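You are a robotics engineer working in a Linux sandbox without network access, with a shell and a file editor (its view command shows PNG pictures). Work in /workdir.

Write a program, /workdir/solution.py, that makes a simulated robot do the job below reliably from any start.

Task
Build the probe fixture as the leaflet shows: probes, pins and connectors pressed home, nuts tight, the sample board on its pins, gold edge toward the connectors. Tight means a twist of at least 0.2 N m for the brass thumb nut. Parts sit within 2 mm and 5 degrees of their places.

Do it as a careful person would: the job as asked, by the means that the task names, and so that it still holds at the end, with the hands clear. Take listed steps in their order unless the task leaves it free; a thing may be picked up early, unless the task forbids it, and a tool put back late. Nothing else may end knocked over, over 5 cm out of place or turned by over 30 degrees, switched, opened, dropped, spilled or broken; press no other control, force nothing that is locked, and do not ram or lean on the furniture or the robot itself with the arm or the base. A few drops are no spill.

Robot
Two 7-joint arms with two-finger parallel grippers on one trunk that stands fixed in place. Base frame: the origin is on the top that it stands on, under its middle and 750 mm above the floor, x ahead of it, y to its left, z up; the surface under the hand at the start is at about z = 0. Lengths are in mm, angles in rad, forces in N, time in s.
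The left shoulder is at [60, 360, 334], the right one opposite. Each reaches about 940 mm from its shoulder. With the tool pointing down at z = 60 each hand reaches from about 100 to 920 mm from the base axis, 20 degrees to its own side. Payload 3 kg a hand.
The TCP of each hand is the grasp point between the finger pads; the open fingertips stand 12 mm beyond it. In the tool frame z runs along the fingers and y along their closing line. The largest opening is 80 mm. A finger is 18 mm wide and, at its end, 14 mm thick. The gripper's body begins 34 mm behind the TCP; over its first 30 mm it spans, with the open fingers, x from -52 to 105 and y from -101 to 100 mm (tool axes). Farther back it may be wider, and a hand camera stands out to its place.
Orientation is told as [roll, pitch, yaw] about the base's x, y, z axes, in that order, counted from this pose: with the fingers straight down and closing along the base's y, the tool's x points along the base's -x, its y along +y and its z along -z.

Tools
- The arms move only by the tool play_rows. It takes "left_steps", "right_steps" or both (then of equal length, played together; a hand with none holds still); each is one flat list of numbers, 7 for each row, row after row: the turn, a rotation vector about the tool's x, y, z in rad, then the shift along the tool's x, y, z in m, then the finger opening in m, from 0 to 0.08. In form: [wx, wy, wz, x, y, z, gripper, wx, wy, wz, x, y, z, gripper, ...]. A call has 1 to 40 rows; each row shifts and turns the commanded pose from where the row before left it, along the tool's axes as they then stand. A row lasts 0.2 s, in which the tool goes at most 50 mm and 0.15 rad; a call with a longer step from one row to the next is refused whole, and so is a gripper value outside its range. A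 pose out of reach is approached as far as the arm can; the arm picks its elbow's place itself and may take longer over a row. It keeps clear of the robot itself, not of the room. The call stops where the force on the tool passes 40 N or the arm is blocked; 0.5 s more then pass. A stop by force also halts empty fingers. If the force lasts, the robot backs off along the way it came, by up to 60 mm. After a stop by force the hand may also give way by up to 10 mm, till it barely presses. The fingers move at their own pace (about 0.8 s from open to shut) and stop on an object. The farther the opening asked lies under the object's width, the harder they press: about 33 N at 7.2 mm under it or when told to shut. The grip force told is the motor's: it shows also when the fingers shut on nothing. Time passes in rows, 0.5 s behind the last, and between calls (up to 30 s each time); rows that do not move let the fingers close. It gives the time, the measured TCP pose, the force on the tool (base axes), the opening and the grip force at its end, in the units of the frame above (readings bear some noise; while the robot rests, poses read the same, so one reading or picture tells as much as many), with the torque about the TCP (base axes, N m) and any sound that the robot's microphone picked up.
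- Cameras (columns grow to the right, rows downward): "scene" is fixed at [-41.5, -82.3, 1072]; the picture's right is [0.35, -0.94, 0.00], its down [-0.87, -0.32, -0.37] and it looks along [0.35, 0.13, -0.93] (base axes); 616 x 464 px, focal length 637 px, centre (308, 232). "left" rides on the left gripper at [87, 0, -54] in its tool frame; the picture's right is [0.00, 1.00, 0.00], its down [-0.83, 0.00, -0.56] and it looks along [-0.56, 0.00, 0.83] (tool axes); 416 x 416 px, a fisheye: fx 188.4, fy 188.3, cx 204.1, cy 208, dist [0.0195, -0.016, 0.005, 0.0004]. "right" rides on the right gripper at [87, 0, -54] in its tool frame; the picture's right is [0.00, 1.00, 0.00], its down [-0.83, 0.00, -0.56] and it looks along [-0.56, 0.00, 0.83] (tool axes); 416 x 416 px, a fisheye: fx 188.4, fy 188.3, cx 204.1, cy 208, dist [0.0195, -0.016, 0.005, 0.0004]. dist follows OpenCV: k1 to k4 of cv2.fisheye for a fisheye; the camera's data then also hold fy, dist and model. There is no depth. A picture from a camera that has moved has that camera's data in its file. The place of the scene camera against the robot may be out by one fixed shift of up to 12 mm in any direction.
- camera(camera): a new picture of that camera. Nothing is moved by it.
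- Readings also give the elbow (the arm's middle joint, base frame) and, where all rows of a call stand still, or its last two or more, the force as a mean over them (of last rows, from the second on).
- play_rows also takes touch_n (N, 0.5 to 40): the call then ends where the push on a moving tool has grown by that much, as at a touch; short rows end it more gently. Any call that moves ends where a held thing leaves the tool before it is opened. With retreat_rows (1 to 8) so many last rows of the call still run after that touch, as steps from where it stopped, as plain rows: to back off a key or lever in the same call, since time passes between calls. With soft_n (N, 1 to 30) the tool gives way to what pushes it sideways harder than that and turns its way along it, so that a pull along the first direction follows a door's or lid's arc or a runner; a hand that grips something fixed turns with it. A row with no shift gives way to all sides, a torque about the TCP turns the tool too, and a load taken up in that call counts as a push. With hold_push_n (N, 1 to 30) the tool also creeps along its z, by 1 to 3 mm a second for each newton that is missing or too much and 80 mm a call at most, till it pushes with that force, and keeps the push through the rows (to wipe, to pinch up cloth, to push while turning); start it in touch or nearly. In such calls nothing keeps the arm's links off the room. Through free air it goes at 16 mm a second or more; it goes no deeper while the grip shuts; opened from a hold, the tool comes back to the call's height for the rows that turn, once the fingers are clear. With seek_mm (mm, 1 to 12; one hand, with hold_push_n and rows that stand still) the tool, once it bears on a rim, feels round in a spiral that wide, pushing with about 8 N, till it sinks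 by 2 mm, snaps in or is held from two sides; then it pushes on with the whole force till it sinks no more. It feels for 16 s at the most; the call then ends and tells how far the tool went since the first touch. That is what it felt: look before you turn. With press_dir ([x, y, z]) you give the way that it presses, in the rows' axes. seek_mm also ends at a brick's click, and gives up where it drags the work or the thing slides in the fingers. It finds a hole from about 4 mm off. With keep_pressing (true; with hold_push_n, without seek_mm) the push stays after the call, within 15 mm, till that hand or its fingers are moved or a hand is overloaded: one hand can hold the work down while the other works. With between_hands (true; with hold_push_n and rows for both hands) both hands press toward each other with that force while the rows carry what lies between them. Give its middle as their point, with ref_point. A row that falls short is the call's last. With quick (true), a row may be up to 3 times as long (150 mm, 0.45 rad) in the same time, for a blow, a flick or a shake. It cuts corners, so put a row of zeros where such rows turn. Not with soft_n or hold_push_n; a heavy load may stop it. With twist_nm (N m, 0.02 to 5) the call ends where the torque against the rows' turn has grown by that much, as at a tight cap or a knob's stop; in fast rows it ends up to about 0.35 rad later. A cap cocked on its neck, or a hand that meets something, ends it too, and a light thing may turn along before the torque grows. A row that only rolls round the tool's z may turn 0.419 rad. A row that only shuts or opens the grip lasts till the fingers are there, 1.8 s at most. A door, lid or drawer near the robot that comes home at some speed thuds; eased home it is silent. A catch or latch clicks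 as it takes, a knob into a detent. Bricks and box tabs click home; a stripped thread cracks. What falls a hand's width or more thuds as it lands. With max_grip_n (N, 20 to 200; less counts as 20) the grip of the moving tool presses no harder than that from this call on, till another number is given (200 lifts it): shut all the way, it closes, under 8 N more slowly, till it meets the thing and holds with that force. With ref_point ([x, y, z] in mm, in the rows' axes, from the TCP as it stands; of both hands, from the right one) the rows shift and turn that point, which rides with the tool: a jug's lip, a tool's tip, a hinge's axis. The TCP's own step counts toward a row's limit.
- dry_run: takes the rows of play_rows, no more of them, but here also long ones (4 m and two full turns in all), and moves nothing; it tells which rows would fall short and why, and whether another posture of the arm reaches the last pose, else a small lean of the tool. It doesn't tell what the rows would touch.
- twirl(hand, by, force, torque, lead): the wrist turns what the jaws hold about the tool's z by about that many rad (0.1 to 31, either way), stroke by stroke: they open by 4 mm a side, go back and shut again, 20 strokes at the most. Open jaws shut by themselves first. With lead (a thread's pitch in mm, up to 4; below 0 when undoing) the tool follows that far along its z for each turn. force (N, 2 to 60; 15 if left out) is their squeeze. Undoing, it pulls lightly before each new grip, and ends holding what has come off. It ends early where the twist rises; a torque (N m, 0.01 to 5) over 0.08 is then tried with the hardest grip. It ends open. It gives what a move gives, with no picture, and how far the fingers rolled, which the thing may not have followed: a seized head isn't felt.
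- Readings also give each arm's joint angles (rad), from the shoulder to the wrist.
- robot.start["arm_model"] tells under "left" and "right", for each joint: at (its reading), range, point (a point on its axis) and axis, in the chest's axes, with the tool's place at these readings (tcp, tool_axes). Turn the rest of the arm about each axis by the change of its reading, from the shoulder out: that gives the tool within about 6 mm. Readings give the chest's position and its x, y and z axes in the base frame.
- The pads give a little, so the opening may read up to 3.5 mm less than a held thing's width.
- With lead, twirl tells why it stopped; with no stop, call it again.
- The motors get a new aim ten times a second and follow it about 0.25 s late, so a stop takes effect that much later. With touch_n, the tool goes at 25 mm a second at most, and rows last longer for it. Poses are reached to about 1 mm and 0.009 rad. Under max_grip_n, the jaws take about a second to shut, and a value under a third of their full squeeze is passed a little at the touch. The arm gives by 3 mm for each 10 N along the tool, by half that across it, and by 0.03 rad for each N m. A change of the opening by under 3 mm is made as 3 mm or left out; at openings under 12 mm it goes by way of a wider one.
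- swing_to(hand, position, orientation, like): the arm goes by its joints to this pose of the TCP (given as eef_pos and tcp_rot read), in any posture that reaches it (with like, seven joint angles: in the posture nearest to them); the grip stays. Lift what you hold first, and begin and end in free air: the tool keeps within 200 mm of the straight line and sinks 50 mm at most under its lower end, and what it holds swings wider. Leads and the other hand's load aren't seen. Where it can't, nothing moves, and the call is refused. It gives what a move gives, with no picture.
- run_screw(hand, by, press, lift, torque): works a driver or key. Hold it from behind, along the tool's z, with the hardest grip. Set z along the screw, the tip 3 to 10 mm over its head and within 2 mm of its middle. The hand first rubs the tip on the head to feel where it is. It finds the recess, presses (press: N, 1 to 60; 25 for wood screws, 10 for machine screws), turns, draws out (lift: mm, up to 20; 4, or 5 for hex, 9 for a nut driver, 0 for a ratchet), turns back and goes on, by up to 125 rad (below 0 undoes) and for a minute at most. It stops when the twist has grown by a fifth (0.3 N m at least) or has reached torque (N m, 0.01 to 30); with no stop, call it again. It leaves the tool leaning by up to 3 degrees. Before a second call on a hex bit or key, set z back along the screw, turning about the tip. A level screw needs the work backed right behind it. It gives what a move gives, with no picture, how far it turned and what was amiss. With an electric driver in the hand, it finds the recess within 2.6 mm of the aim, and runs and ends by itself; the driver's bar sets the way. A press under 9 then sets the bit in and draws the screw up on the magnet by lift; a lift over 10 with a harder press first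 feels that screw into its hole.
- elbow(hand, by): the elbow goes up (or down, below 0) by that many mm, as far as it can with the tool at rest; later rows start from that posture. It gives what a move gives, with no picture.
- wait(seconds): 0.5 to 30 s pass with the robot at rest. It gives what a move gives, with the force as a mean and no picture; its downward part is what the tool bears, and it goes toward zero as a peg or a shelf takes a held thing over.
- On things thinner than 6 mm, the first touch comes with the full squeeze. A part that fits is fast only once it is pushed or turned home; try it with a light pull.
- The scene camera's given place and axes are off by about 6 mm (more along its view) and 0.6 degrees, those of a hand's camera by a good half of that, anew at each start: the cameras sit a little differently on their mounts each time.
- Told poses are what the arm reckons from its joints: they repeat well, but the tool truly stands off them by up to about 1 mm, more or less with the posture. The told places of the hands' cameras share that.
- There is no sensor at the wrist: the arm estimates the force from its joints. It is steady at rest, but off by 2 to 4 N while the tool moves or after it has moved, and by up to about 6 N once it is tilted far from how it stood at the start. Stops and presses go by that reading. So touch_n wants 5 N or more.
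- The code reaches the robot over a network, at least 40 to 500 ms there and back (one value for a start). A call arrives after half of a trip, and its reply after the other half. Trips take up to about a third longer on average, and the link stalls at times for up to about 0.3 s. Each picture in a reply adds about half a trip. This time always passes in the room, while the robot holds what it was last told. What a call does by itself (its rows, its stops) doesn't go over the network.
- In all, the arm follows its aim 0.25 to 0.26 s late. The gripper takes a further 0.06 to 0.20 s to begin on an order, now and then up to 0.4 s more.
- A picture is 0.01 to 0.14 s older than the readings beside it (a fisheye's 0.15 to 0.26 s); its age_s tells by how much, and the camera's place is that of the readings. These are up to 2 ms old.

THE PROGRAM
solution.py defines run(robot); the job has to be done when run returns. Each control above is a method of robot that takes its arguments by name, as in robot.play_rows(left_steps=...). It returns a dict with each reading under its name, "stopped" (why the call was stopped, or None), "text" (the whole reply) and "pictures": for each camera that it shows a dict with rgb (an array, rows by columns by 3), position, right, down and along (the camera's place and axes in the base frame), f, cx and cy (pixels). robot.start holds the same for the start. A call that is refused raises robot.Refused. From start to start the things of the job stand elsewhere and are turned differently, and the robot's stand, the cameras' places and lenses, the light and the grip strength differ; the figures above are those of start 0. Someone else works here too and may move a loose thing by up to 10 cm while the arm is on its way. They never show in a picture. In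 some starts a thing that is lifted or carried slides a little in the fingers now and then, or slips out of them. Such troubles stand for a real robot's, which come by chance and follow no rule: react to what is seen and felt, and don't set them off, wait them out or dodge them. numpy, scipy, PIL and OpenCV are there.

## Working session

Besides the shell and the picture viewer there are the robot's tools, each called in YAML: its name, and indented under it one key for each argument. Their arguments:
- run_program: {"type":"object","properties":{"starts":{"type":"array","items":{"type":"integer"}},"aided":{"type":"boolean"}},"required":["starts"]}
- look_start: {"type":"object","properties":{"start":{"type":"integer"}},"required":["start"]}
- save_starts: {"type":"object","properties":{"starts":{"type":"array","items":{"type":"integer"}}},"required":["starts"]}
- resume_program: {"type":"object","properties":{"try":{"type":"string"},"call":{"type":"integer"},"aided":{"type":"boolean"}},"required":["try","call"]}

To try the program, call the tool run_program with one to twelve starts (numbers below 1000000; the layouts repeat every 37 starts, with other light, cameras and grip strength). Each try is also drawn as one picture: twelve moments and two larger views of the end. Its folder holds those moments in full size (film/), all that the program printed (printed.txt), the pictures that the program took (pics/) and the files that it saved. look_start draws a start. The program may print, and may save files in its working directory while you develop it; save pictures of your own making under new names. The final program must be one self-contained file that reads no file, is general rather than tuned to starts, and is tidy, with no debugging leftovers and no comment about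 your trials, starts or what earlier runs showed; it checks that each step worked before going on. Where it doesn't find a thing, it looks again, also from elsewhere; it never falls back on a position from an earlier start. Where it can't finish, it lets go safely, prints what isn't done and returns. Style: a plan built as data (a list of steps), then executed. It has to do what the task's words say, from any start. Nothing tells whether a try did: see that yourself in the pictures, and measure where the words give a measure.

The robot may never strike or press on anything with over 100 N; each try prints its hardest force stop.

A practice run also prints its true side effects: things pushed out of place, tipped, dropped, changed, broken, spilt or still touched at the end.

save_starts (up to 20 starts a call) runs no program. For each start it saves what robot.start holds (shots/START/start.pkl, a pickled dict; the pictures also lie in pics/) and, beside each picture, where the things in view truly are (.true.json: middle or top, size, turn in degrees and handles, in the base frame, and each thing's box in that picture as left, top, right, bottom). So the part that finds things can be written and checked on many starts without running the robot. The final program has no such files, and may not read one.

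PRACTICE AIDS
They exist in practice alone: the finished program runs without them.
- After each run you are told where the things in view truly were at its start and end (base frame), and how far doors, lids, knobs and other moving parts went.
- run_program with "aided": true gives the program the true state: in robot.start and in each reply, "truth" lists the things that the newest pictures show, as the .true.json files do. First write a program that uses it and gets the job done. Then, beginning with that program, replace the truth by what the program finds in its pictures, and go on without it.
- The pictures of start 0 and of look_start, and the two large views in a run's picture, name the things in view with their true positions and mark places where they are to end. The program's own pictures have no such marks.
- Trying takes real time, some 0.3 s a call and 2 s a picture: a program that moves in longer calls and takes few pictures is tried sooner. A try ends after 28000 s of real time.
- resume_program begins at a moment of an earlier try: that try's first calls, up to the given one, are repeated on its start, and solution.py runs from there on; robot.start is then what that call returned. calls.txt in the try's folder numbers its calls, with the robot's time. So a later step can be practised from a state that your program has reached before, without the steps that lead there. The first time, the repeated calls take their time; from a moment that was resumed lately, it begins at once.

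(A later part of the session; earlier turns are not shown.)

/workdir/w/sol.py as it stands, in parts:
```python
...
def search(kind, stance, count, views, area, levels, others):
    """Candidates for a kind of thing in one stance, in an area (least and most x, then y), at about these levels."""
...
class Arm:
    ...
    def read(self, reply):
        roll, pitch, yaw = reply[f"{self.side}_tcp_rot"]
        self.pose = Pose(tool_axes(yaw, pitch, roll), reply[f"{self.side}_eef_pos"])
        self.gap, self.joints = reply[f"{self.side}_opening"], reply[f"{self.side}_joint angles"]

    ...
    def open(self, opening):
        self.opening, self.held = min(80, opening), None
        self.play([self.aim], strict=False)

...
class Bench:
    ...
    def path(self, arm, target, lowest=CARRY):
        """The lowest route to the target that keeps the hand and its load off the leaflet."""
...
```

View /workdir/w/m.png

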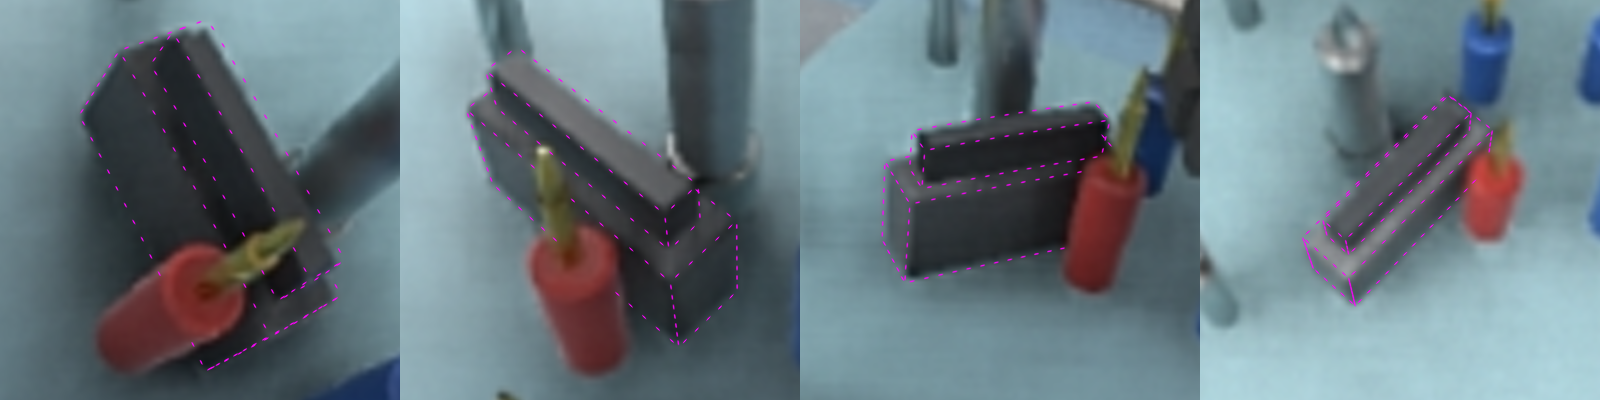

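```bash
cd /workdir/runs; grep -h "slipped out" 02[2-9]*/printed.txt 03*/printed.txt | sed 's/.*: the //' | sort | uniq -c; ls -d 02[2-9]* 03* | wc -l; python3 - <<'EOF'
import glob,re,os
for f in sorted(glob.glob('/workdir/runs/02[2-9]*/log.txt')+glob.glob('/workdir/runs/03*/log.txt')):
    L=open(f).read().split('\n')
    for i,l in enumerate(L):
        if 'MISHAP' in l and 'slipped' in l:
            prev=[x for x in L[:i] if x.startswith('  #')][-1]; m=re.search(r'#(\d+) \S+ (?:cpu\d+ )?(\w) (\S+) +(\{.*?\})? ?\((.*?)\)',prev)
            nxt=next((x for x in L[i:] if x.startswith('NOTE') or x.startswith('END')),'')
            j=L.index(nxt,i) if nxt else i
            print(os.path.basename(os.path.dirname(f)),l[11:26],m and m[3],m and m[5],'|',nxt[5:95],'shots',sum('camera' in x for x in L[i:j]))
EOF
```

```text
      3 blue probe slipped out of the fingers.
      1 grey connector slipped out of the fingers.
     26 nut slipped out of the fingers.
      3 pin slipped out of the fingers.
      6 plate slipped out of the fingers.
      5 red probe slipped out of the fingers.
      2 spacer slipped out of the fingers.
79
024_start10 red probe slipp 2r 306.8,226.7,77.9 | red probe 0.47 (294.6,248.2,41.0) t90.0 y149.6 TRUE (294,248,39) t90 y-120 shots 2
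024_start12 plate slipped o 4r 296.8,95.4,159.8 | t 1135s, 554 calls, 134 shots, cpu 134 shots 47
024_start24 nut slipped out 2r 158.4,135.3,160.0 | nut 0.53 (152.4,145.2,84.8) t0.0 y0.9 shots 2
024_start24 nut slipped out 13r 152.8,144.8,168.9 | nut 0.54 (150.2,145.7,84.8) t0.0 y-2.8 shots 2
024_start24 nut slipped out 4r 150.4,146.3,123.4 | nut 0.57 (147.4,146.6,85.2) t0.0 y0.7 shots 2
024_start6 nut slipped out 5r 387.4,188.5,120.2 | nut 0.53 (388.0,188.5,81.7) t0.0 y5.9 shots 2
024_start6 nut slipped out 5r 387.7,188.9,120.0 | nut 0.54 (387.9,189.0,82.2) t0.0 y-3.1 shots 2
024_start6 nut slipped out 5r 387.7,190.1,120.6 | nut 0.51 (388.6,189.4,82.1) t0.0 y-11.0 shots 2
024_start6 nut slipped out 5r 389.2,189.6,120.5 | nut 0.62 (395.4,147.2,40.0) t0.0 y-0.7 shots 2
024_start6 nut slipped out 4r 389.1,190.1,121.0 | nut 0.55 (391.0,188.1,81.7) t0.0 y-1.2 shots 2
024_start6 nut slipped out 5r 391.4,188.0,120.2 | nut 0.58 (392.6,183.0,81.7) t0.0 y0.7 shots 2
024_start6 nut slipped out 4r 393.3,183.2,121.2 | nut 0.57 (393.5,181.0,81.6) t0.0 y-4.1 shots 2
024_start6 nut slipped out 5r 393.5,180.7,120.3 | nut 0.56 (394.7,177.7,81.9) t0.0 y-0.1 shots 2
024_start6 nut slipped out 5r 395.1,178.0,120.7 | nut 0.57 (395.9,174.0,81.6) t0.0 y-4.9 shots 2
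024_start6 nut slipped out 12r 396.8,173.3,160.0 | t 1220s, 590 calls, 130 shots, cpu 200 shots 0
024_start9 nut slipped out 16r 337.6,-192.0,160.0 | nut 0.53 (308.1,-189.5,11.6) t0.0 y-6.2 shots 2
024_start9 nut slipped out 16r 307.9,-188.1,159.8 | nut 0.68 (268.8,-157.9,16.1) t0.0 y-6.2 shots 2
026_start10 nut slipped out 11r 143.0,-11.3,159.3 | nut 0.68 (148.6,-65.4,4.9) t0.0 y1.0 shots 2
026_start12 plate slipped o 2r 222.6,379.1,150.3 | plate 0.79 (243.7,423.7,28.0) t0.0 y-17.0 TRUE (244,424,27) t0 y163 shots 2
026_start12 plate slipped o 20r 231.5,379.4,161.0 | plate 0.77 (269.0,421.5,29.0) t1.8 y-37.9 TRUE (269,421,28) t2 y142 shots 2
026_start20 nut slipped out 5r 334.9,-10.7,54.3 | nut 0.68 (332.5,-10.1,15.8) t0.0 y-90.1 shots 2
026_start24 blue probe slip 5r 205.0,103.7,82.2 | blue probe 0.58 (189.6,126.1,40.8) t90.0 y121.8 TRUE (189,127,39) t90 y32 shots 2
026_start24 pin slipped out 20r 254.4,-168.6,159.6 |  shots 0
026_start3 plate slipped o 12r 227.1,386.9,160.1 | plate 0.66 (231.2,435.8,28.6) t0.0 y-1.8 TRUE (231,436,27) t0 y-2 shots 2
026_start5 nut slipped out 12r 142.4,-12.0,159.4 | nut 0.55 (167.6,3.4,4.6) t0.0 y-4.1 shots 2
026_start5 nut slipped out 17r 428.6,87.3,73.3 | nut 0.51 (426.7,88.4,7.4) t0.0 y-19.1 shots 4
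027_start2 plate slipped o 4r 245.5,451.5,71.2 | plate 0.72 (252.2,493.2,28.9) t0.0 y-8.9 TRUE (251,493,27) t0 y171 shots 2
027_start40 red probe slipp 6r 333.0,92.2,82.3 | red probe 0.52 (341.0,68.3,42.1) t107.7 y113.2 TRUE (341,68,41) t107 y35 shots 2
027_start40 nut slipped out 4r 335.8,-210.0,53.4 | nut 0.75 (337.8,-211.7,15.0) t0.0 y-2.6 shots 2
031_start23 plate slipped o 4r 390.1,352.3,65.9 | plate 0.70 (390.3,392.9,26.6) t0.0 y-0.6 TRUE (391,393,27) t0 y0 shots 2
031_start37 red probe slipp 16r 304.9,4.5,159.9 | red probe 0.51 (311.1,-6.1,5.1) t90.0 y-111.7 TRUE (312,-5,5) t90 y-22 shots 2
031_start37 blue probe slip 20r 271.6,-43.2,159.8 | blue probe 0.59 (260.2,-63.3,28.9) t0.0 y1.0 TRUE (261,-63,30) t0 y-72 shots 2
031_start37 spacer slipped  14r 293.7,28.7,160.2 | spacer 0.94 (314.4,-9.3,9.3) t90.0 y-87.1 TRUE (314,-10,8) t90 y-178 shots 2
031_start44 pin slipped out 5r 339.4,180.8,91.6 | t 559s, 288 calls, 66 shots, cpu 127 mem 453 shots 24
032_start19 blue probe slip 24r 302.5,43.2,160.1 | blue probe 0.60 (298.4,19.5,30.7) t0.0 y1.7 TRUE (298,19,30) t0 y-86 shots 2
032_start22 nut slipped out 17r 340.3,-43.2,160.4 | nut 0.65 (314.6,-55.4,14.3) t0.0 y-4.6 shots 2
032_start27 spacer slipped  16r 290.3,103.2,159.5 | spacer 0.73 (328.3,47.8,15.0) t0.0 y0.2 TRUE (328,48,15) t0 y-166 shots 2
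032_start27 nut slipped out 4r 335.2,-59.9,53.1 | nut 0.70 (338.3,-59.4,14.8) t0.0 y-59.4 shots 2
033_start31 nut slipped out 17r 333.8,-161.2,155.9 | nut 0.59 (303.1,-179.1,11.5) t0.0 y-1.9 shots 2
034_start49 pin slipped out 4r 242.9,-210.6,76.3 | pin 0.38 (242.5,-209.5,38.5) t0.0 y-85.4 TRUE (243,-210,38) t0 y-93 shots 2
034_start73 nut slipped out 18r 338.3,61.0,159.7 | nut 0.65 (336.2,25.3,9.1) t0.0 y-5.0 shots 2
```

```bash
cd /workdir/w; wc -l src/*.py; cat src/10_head.py src/20_shape.py src/30_models.py
```

```text
   96 src/10_head.py
  118 src/20_shape.py
  180 src/30_models.py
  180 src/40_view.py
  238 src/50_match.py
  176 src/60_arm.py
  143 src/70_plan.py
  237 src/80_bench.py
  410 src/85_job.py
   38 src/90_plan.py
 1816 total
"""Builds the probe fixture with two arms and their hand cameras.

Lengths are in mm and angles in rad. Things are modelled as a few rods and blocks, whose
edges and colours are matched to the pictures. PLAN, at the end, lists the steps of the job.
"""
from collections import namedtuple
from copy import copy
from dataclasses import dataclass, replace
from functools import lru_cache
from itertools import product

import cv2
import numpy as np
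from scipy.spatial.transform import Rotation

# ---------------------------------------------------------------- geometry

X, Y, Z = np.eye(3)


def turn(vector):
    return Rotation.from_rotvec(vector).as_matrix()


def turn_of(matrix):
    return Rotation.from_matrix(matrix).as_rotvec()


def length(vector):
    return np.linalg.norm(vector, axis=-1)


def unit(vector):
    return vector / (length(vector)[..., None] + 1e-9)


def beyond(vector, leeway):
    """The part of a vector that exceeds the leeway."""
    return unit(vector) * max(0, length(vector) - leeway)


def wrap(angle, period=2 * np.pi):
    return (angle + period / 2) % period - period / 2


def spread(low, high, step):
    """The middles of equal pieces of low..high, none longer than step."""
    count = max(1, int(np.ceil((high - low) / step)))
    return low + (np.arange(count) + 0.5) * (high - low) / count


class Pose:
    """A rigid placement: axes R (as columns) and origin p."""

    def __init__(self, R=np.eye(3), p=(0, 0, 0)):
        self.R, self.p = np.array(R, float), np.array(p, float)

    def __call__(self, points):
        return np.asarray(points) @ self.R.T + self.p

    def __matmul__(self, other):
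        return Pose(self.R @ other.R, self(other.p))

    def __add__(self, shift):
        return Pose(self.R, self.p + shift)

    def inverse(self):
        return Pose(self.R.T, -self.R.T @ self.p)

    def turned(self, vector, pivot):
        R = turn(vector)
        return Pose(R @ self.R, R @ (self.p - pivot) + pivot)

    @property
    def yaw(self):
        return np.arctan2(self.R[1, 0], self.R[0, 0])


def tool_axes(yaw, pitch=0.0, roll=0.0):
    return Rotation.from_euler("xyz", [roll, pitch, yaw]).as_matrix() @ np.diag([-1.0, 1, -1])


def tilt_of(direction):
    """The turn that takes the vertical to a direction."""
    return unit(np.cross(Z, direction)) * np.arccos(np.clip(direction[2], -1, 1))


def angle_between(one, other):
    return np.arccos(np.clip(((one.R * other.R).sum() - 1) / 2, -1, 1))


def around(point, reach):
    """A square area: least and most x, then y."""
    return point[0] - reach, point[0] + reach, point[1] - reach, point[1] + reach


# ---------------------------------------------------------------- shapes

# rims: the ends of a rod, lower and upper, that show an edge.
Solid = namedtuple("Solid", "middle half round colour rims", defaults=[()])


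def rod(radius, low, high, colour=None, x=0, y=0, rims=(-1, 1)):
    return Solid((x, y, (low + high) / 2), (radius, radius, (high - low) / 2), True, colour, rims)


def block(long, wide, low, high, colour=None, x=0, y=0):
    return Solid((x, y, (low + high) / 2), (long / 2, wide / 2, (high - low) / 2), False, colour)


def hole(radius, level, x=0, y=0):
    return rod(radius, level, level, None, x, y, rims=[1 if level else -1])


def edges_of(solid, step):
    """Rows of: place (3), direction (3), the two faces' normals (3, 3), radius, angle from the eye."""
    middle, half, none = np.array(solid.middle, float), np.array(solid.half, float), np.zeros(3)
    if solid.round:
        for side, angle in product(solid.rims, spread(0, 2 * np.pi, min(1.0, step / half[0]))):
            yield [*(middle + side * half[2] * Z), *none, *(side * Z), *none, half[0], angle]
        for side, level in product((-1, 1) if half[2] else (), spread(-half[2], half[2], step)):
            yield [*(middle + level * Z), *Z, *Z, *-Z, half[0], side * np.pi / 2]
        return
    for (i, j, k), a, b in product(((0, 1, 2), (1, 2, 0), (2, 0, 1)), (-1, 1), (-1, 1)):
        along, first, second = np.eye(3)[i], a * np.eye(3)[j], b * np.eye(3)[k]
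        for t in spread(-half[i], half[i], step * max(1, half[i] / 30)) if half[i] > 2 else ():
            yield [*(middle + t * along + (first + second) * half), *along, *first, *second, 0, 0]


def points_in(solid, step, reach=1.0):
    """A grid of points through the solid, out to the given share of its size."""
    lines = [np.linspace(-h, h, int(np.ceil(2 * h / step)) + 1) for h in np.array(solid.half) * reach]
    grid = np.array(list(product(*lines)))
    if solid.round:
        grid[:, :2] *= np.minimum(1, solid.half[0] * reach / (length(grid[:, :2]) + 1e-9))[:, None]
    return grid + solid.middle


class Shape:
    """Rods along z and blocks, in a thing's own frame. The first solid is its main body."""

    def __init__(self, *solids, step=3.0, middle=None):
        self.solids = solids
        self.bulk = [s for s in solids if s.half[2] > 0]
        self.middles = np.array([s.middle for s in self.bulk], float)
        self.halves = np.array([s.half for s in self.bulk], float)
        self.round = np.array([s.round for s in self.bulk])
        self.middle = np.array(middle or solids[0].middle, float)
        self.radius = (length(self.middles - self.middle) + length(self.halves)).max()
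        self.edges = np.array([row for s in solids for row in edges_of(s, step)], np.float32)
        alike = np.hstack([self.edges[:, 3:13], (self.edges[:, 13] * self.edges[:, 5])[:, None]])
        self.groups = np.concatenate([[0], np.cumsum(np.diff(alike, axis=0).any(1))])
        cloud = np.vstack([points_in(s, max(5, step / 3)) for s in self.bulk])
        self.cloud = cloud[self.gap(cloud) > -0.5]
        self.core = points_in(solids[0], max(4, max(solids[0].half) / 3), 0.6)
        spots = [(p, s.colour) for s in self.bulk if s.colour
                 for p in points_in(s, max(6, max(s.half) / 3), 0.7 if max(s.half) > 10 else 0.55)]
        self.spots = np.array([p for p, _ in spots], np.float32).reshape(-1, 3)
        self.tints = np.array([colour for _, colour in spots])

    def outline(self, eye, stride=1):
        """Edge points, their directions and which face the eye, for eyes (n, 3) in the own frame."""
        place, direction, first, second = (self.edges[::stride, i:i + 3] for i in (0, 3, 6, 9))
        radius, angle = self.edges[::stride, 12:13], self.edges[::stride, 13]
        sight = eye[:, None] - place
        bearing = np.arctan2(sight[..., 1], sight[..., 0]) + angle
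        cos, sin = np.cos(bearing), np.sin(bearing)
        outward, onward = np.stack([cos, sin, 0 * cos], -1), np.stack([-sin, cos, 0 * cos], -1)
        rim = ~direction.any(1)
        facing = ((sight * first).sum(-1) > 0) | ((sight * second).sum(-1) > 0) | (rim & (np.cos(angle) > 0))
        return place + radius * outward, direction + rim[:, None] * onward, facing

    def entries(self, eye, points, grow=0.0):
        """For each point and solid: at what share of the way from the eye the solid is entered."""
        start, way = eye - self.middles, (points - eye)[:, None] + 1e-7
        half = self.halves + grow
        ends = np.stack([(-half - start) / way, (half - start) / way])
        enter, leave = ends.min(0).max(-1), ends.max(0).min(-1)
        a, b = (way[..., :2] ** 2).sum(-1), (way * start)[..., :2].sum(-1)
        square = b * b - a * ((start[:, :2] ** 2).sum(-1) - half[:, 0] ** 2)
        root = np.sqrt(np.abs(square)) * np.sign(square)
        enter = np.where(self.round, np.maximum(enter, (-b - root) / a), enter)
        leave = np.where(self.round, np.minimum(leave, (-b + root) / a), leave)
        return np.where((enter < leave) & (enter > 0), enter, np.inf)

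    def tints_seen(self, eye):
        """For each coloured spot: the colour that the eye meets on the way to it, and where."""
        entries = self.entries(eye, self.spots)
        fronts = eye + np.minimum(entries.min(1), 1)[:, None] * (self.spots - eye)
        return np.array([solid.colour or "" for solid in self.bulk])[entries.argmin(1)], fronts

    def from_above(self, axes):
        """A copy without the edges and spots that mostly lie hidden when it rests with these axes."""
        eyes = self.middle + np.array([[110 * np.cos(a), 110 * np.sin(a), 200] for a in np.arange(12) * np.pi / 6]) @ axes
        points, _, facing = self.outline(eyes)
        shown = np.array([(self.entries(eye, row, -0.4) >= 1).all(1) for eye, row in zip(eyes, points)])
        spots = np.mean([self.tints_seen(eye)[0] == self.tints for eye in eyes], 0) > 0.45
        seen = copy(self)
        seen.edges = self.edges[(shown & facing).sum(0) > 0.6 * facing.sum(0)]
        seen.spots, seen.tints = self.spots[spots], self.tints[spots]
        return seen

    def lowest(self, pose):
        return (self.middles @ pose.R[2] - self.halves @ np.abs(pose.R[2])).min() + pose.p[2]

    def gap(self, points):
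        """The distance of each point from the shape; below zero inside it."""
        offset = np.abs(np.asarray(points)[:, None] - self.middles)
        over = offset - self.halves
        over[:, self.round, 0] = length(offset[:, self.round, :2]) - self.halves[self.round, 0]
        over[:, self.round, 1] = -np.inf
        return (length(np.maximum(over, 0)) + np.minimum(over.max(-1), 0)).min(1)


# ---------------------------------------------------------------- the things

# Colours against the gripper's white: log(R/G), log(B/G), leeway in both, least and most brightness.
COLOURS = {
    "red": (0.88, -0.07, 0.5, 0.3, 0.2, 2), "blue": (-0.37, 0.48, 0.3, 0.22, 0.2, 2),
    "green": (-0.65, -0.42, 0.45, 0.27, 0.2, 2), "brass": (0.18, -0.6, 0.17, 0.3, 0.2, 2),
    "yellow": (0.12, -0.42, 0.14, 0.2, 0.4, 2), "cyan": (-0.19, 0.03, 0.1, 0.06, 0.55, 2),
    "white": (0.03, -0.06, 0.09, 0.08, 0.65, 2), "grey": (-0.02, 0.0, 0.11, 0.12, 0.3, 0.95),
    "steel": (-0.1, 0.02, 0.24, 0.15, 0.12, 2), "gleam": (-0.05, 0, 0.24, 0.15, 0.25, 3),
    "black": (0, 0, 0.4, 0.4, 0.01, 0.47), "paper": (0.03, -0.04, 0.11, 0.09, 0.4, 2),
    "cloth": (0.15, -0.85, 0.15, 0.25, 0.3, 2),
}
FAINT_EDGE, GLARE = 0.025, 235

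BASE_TOP, SOCKET_TOP, STUD_TOP = 35, 46, 79
SOCKETS = {"red": [(-28, 3), (28, 3), (28, 37)], "blue": [(0, 3), (-28, 37), (0, 37)]}
BUSHINGS = [(-56, 20), (56, 20)]
STUDS = [(-86, -18), (86, 58), (86, -18), (-86, 58)]

BASE = Shape(
    block(227, 168, 0, BASE_TOP, "cyan"),
    *[solid for colour, places in SOCKETS.items() for x, y in places
      for solid in (rod(5, BASE_TOP, SOCKET_TOP, colour, x, y), hole(2, SOCKET_TOP, x, y))],
    *[solid for x, y in BUSHINGS for solid in (rod(7, BASE_TOP, SOCKET_TOP, None, x, y), hole(3.7, SOCKET_TOP, x, y))],
    *[rod(3.9, BASE_TOP, STUD_TOP, None, x, y) for x, y in STUDS],
    block(40, 10, BASE_TOP, SOCKET_TOP, "black", -45, -66), block(30, 10, BASE_TOP, SOCKET_TOP, "black", 45, -66), step=4)

PROBE_RACKS = list(product((-75, -25, 25), (-92, -46), [9]))
PIN_RACKS = [(75, -92, 9), (75, -46, 9)]
CONNECTOR_RACKS = {44: (-45, 92, 11), 34: (47, 92, 11)}
TRAY = Shape(
    block(200, 230, 0, 7, "grey"), *[rod(5.8, 7, 19, "black", x, y) for x, y, _ in PROBE_RACKS],
    *[rod(8, 7, 19, "black", x, y) for x, y, _ in PIN_RACKS], *[rod(3, 7, 19, None, x, 46) for x in (-75, -25, 25, 75)],
    *[block(long + 1.4, 14.3, 7, 21, "black", x, y) for long, (x, y, _) in CONNECTOR_RACKS.items()], step=4)

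PLATE = Shape(
    block(204, 104, 0, 5, "yellow"), *[block(42.6, 9, 5, 18, "black", y=side * 45) for side in (-1, 1)],
    *[hole(4.1, 5, x, y - 20) for x, y in STUDS], *[hole(6.3, 5, x, y - 20) for x, y in BUSHINGS],
    *[hole(2.3, 5, x, y - 20) for places in SOCKETS.values() for x, y in places], step=4)
BOARD = Shape(
    block(136, 55.6, 0, 2.2, "green"), block(26.4, 27.8, 2.2, 18.3, "black", y=4),
    block(102.6, 6.8, 1.8, 2.7, "yellow", y=-24.4), block(18.5, 12.6, 2.2, 11.5, "white", 34, 15),
    *[hole(2.5, 2.2, x, y - 20) for x, y in BUSHINGS], step=4)
LEAFLET = Shape(block(420, 305, -2, 0, "paper", y=152.5), step=3, middle=(0, 30, -1))
LEAFLET_STAND = Shape(block(450, 320, -140, 0, "paper", y=155), step=50)
SPACER = Shape(rod(8.8, 0, 29, "white"), hole(4.1, 29), hole(4.1, 0))
NUT = Shape(rod(12.4, 4, 15.4, "brass"), rod(7.5, 0, 4, "brass"), hole(4.2, 15.4), hole(4.2, 0))


def probe(colour):
    return Shape(rod(5, 10.3, 24.6, colour), rod(1.5, 1.2, 10.3), rod(1.55, 24.6, 44))


def pin(colour):
    return Shape(rod(5.8, 10, 47, colour), rod(3.1, 0.5, 10, rims=[-1]), rod(1.8, 47, 57, rims=[]))


def connector(long, colour):
    return Shape(block(long - 0.4, 12.7, 8.5, 28, colour), block(long - 7.5, 6, 0, 8.5, "black"))


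@lru_cache(None)
def hand(narrow, wide):
    """The gripper in its tool frame. Each finger fills its way between the two openings."""
    fingers = [block(20, thick + (wide - narrow) / 2, low, high, y=side * (thick + (wide + narrow) / 2) / 2)
               for thick, low, high in ((14, -8, 12), (21, -18, -8), (29, -34, -18)) for side in (-1, 1)]
    return Shape(*fingers, block(44, 204, -110, -34), block(27, 34, -80, -45, x=-38.5),
                 block(38, 34, -85, -49, x=91), rod(48, -260, -110), step=20)


MOUNT = Pose(Rotation.from_euler("zy", [np.pi / 2, -0.5968]).as_matrix(), (86.55, 0, -53.35))
PADS = Shape(*[block(17.8, 9, -6.3, 8.6, "black", y=side * 44.5) for side in (-1, 1)], step=2)

# A way to rest: its axes, the turn about the vertical after which it looks the same (0: any),
# how far it may lean, the level of its foot where that is certain, the least score to be believed,
# and its shape where it then looks different.
Stance = namedtuple("Stance", "axes period lean level least shape", defaults=(1.0, None, 0.28, None))

# A way to be held: the tool's pose in the part's frame, the width between the pads, and how poor a hold it is
# (None: a makeshift, in which the part shifts as the fingers shut).
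Grip = namedtuple("Grip", "pose width cost")


def tipped(*degrees, axis=Y, least=0.37, shape=None):
    return [Stance(turn(axis * np.radians(angle)), 2 * np.pi, least=least, shape=shape) for angle in degrees]


def upright(lean, least=0.28):
    return Stance(np.eye(3), 0, lean, least=least)


def grips(width, points, yaw=0.0, pitch=0.0, roll=0.0, backs=(0, 3.5), cost=0.0):
    """Grips at each of the points, best first: leaning or not, drawn back or not, the camera on either side."""
    leans = np.radians([0, 15, -15, 30, -30, 45, -45])
    for (rank, point), lean, back, way in product(enumerate(points), leans, backs, (0, np.pi)):
        R = tool_axes(yaw, pitch, roll) @ turn(lean * Y) @ turn(way * Z)
        yield Grip(Pose(R, point - back * R[:, 2]), width, cost + 0.7 * rank + 3 * abs(lean) + 0.25 * back)


def side_grips(width, *levels, yaw=0.0, cost=0.5):
    return grips(width, [level * Z for level in levels], yaw, np.pi / 2, backs=(0, 4, 7), cost=cost)


def deep_grips(width, point, **how):
    """Grips in which the fingertips all but reach the level of the point."""
    return [grip._replace(pose=grip.pose + abs(grip.pose.R[2]) @ (10, 0, 12.6) * Z)
            for grip in grips(width, [point], backs=[0], **how)]


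def spins(count):
    return [Pose(turn(2 * np.pi * i / count * Z)) for i in range(count)]


@dataclass(eq=False)
class Kind:
    """twins: the turns that leave it as it was; racks: its places on the tray; shown: the share of it that shows;
    lean: how far the tool may lean against it while it is put on."""
    name: str
    shape: Shape
    count: int
    stances: list
    twins: list = ()
    grips: list = ()
    racks: list = ()
    shown: float = 1.0
    lean: float = 1.0

    def __post_init__(self):
        def fits(grip):
            fingers = hand(grip.width + 5, grip.width + 12)
            return (fingers.gap(grip.pose.inverse()(self.shape.cloud)).min() > 0.5
                    and self.shape.gap(grip.pose(fingers.cloud)).min() > 0.3)

        self.round = self.shape.solids[0].round
        self.grips = sorted(filter(fits, self.grips), key=lambda grip: grip.cost)

    def goes_on_in(self, grip):
        return abs(grip.pose.R[2, 2]) > np.cos(self.lean)


def probe_kind(colour):
    return Kind(f"{colour} probe", probe(colour), 3, [*tipped(90), upright(0.2), *tipped(45, 135)], spins(24),
                [*grips(11, [24.5 * Z], backs=(0, 2.5, 5)), *side_grips(11, 17, 6)], PROBE_RACKS)


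def connector_kind(colour, long):
    along = [x * X for x in (0, long / 2 - 9, 9 - long / 2)]
    return Kind(f"{colour} connector", connector(long, colour), 1,
                [Stance(np.eye(3), np.pi, 0.2), *tipped(90, 45, axis=X), *tipped(90, 180, 45), *tipped(135, axis=X)], spins(2),
                [*grips(13, [25 * Z + x for x in along], backs=(0, 3, 6)), *grips(long, [25 * Z], np.pi / 2, cost=1),
                 *side_grips(long, 16, 11, yaw=np.pi / 2), *grips(13, [12 * Z + along[2]], pitch=np.pi / 2, cost=1),
                 *grips(13, [12 * Z], pitch=np.pi, cost=1), *grips(long, [12 * Z], np.pi / 2, np.pi, cost=1),
                 *grips(28, [14 * Z + x for x in along], roll=np.pi / 2, backs=(4, 7), cost=1)],
                [CONNECTOR_RACKS[long]])


FLAT = Stance(np.eye(3), 2 * np.pi, 0, 0)
KINDS = {kind.name: kind for kind in (
    Kind("base", BASE, 1, [FLAT]),
    Kind("leaflet", LEAFLET, 1, [Stance(turn(-Z * np.pi / 2) @ turn(X * np.pi / 3), 1.2, 0, 4)], shown=0.8),
    Kind("plate", PLATE, 1, [Stance(np.eye(3), np.pi)], spins(2),
         [*deep_grips(10, (0, 45, 5)), *deep_grips(43, (0, 45, 5), yaw=np.pi / 2, cost=7)]),
    Kind("board", BOARD, 1, [Stance(np.eye(3), 2 * np.pi)], spins(1),
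         [*grips(28, [(0, 4, 15.5)], backs=(0, 3, 6)), *grips(27, [(0, -4, 15.5)], np.pi / 2, backs=(0, 3, 6), cost=1.5)]),
    Kind("tray", TRAY, 1, [FLAT], shown=0.45),
    probe_kind("red"), probe_kind("blue"),
    Kind("pin", pin("steel"), 2,
         [*tipped(90, least=0.25, shape=pin("gleam")), upright(0.2, 0.36), *tipped(50, 130, least=0.28, shape=pin("gleam"))],
         spins(24), [*grips(12, [36 * Z, 42 * Z]), *side_grips(12, 28, 16)], PIN_RACKS),
    Kind("nut", NUT, 4, [upright(0.3), *tipped(90, 40, 135, 180)], spins(24),
         [*grips(25, [15.5 * Z]), *side_grips(25, 10), *grips(25, [2.5 * Z], pitch=np.pi, cost=1)], lean=0.3),
    Kind("spacer", SPACER, 4, [upright(0.1), Stance(turn(Y * np.pi / 2), np.pi, least=0.33), *tipped(35)],
         spins(24) + [Pose(turn(np.pi * Y), 29 * Z) @ spin for spin in spins(24)],
         [*grips(17, [27 * Z, 30 * Z]), *side_grips(17, 14.5, 6),
          *grips(29, [(x, 0, 14.5) for x in (0, 5, -5)], roll=np.pi / 2, backs=(4,), cost=1)], shown=0.7),
    connector_kind("green", 34), connector_kind("grey", 44),
)}
LARGE = "base", "leaflet", "plate", "board", "tray"
```

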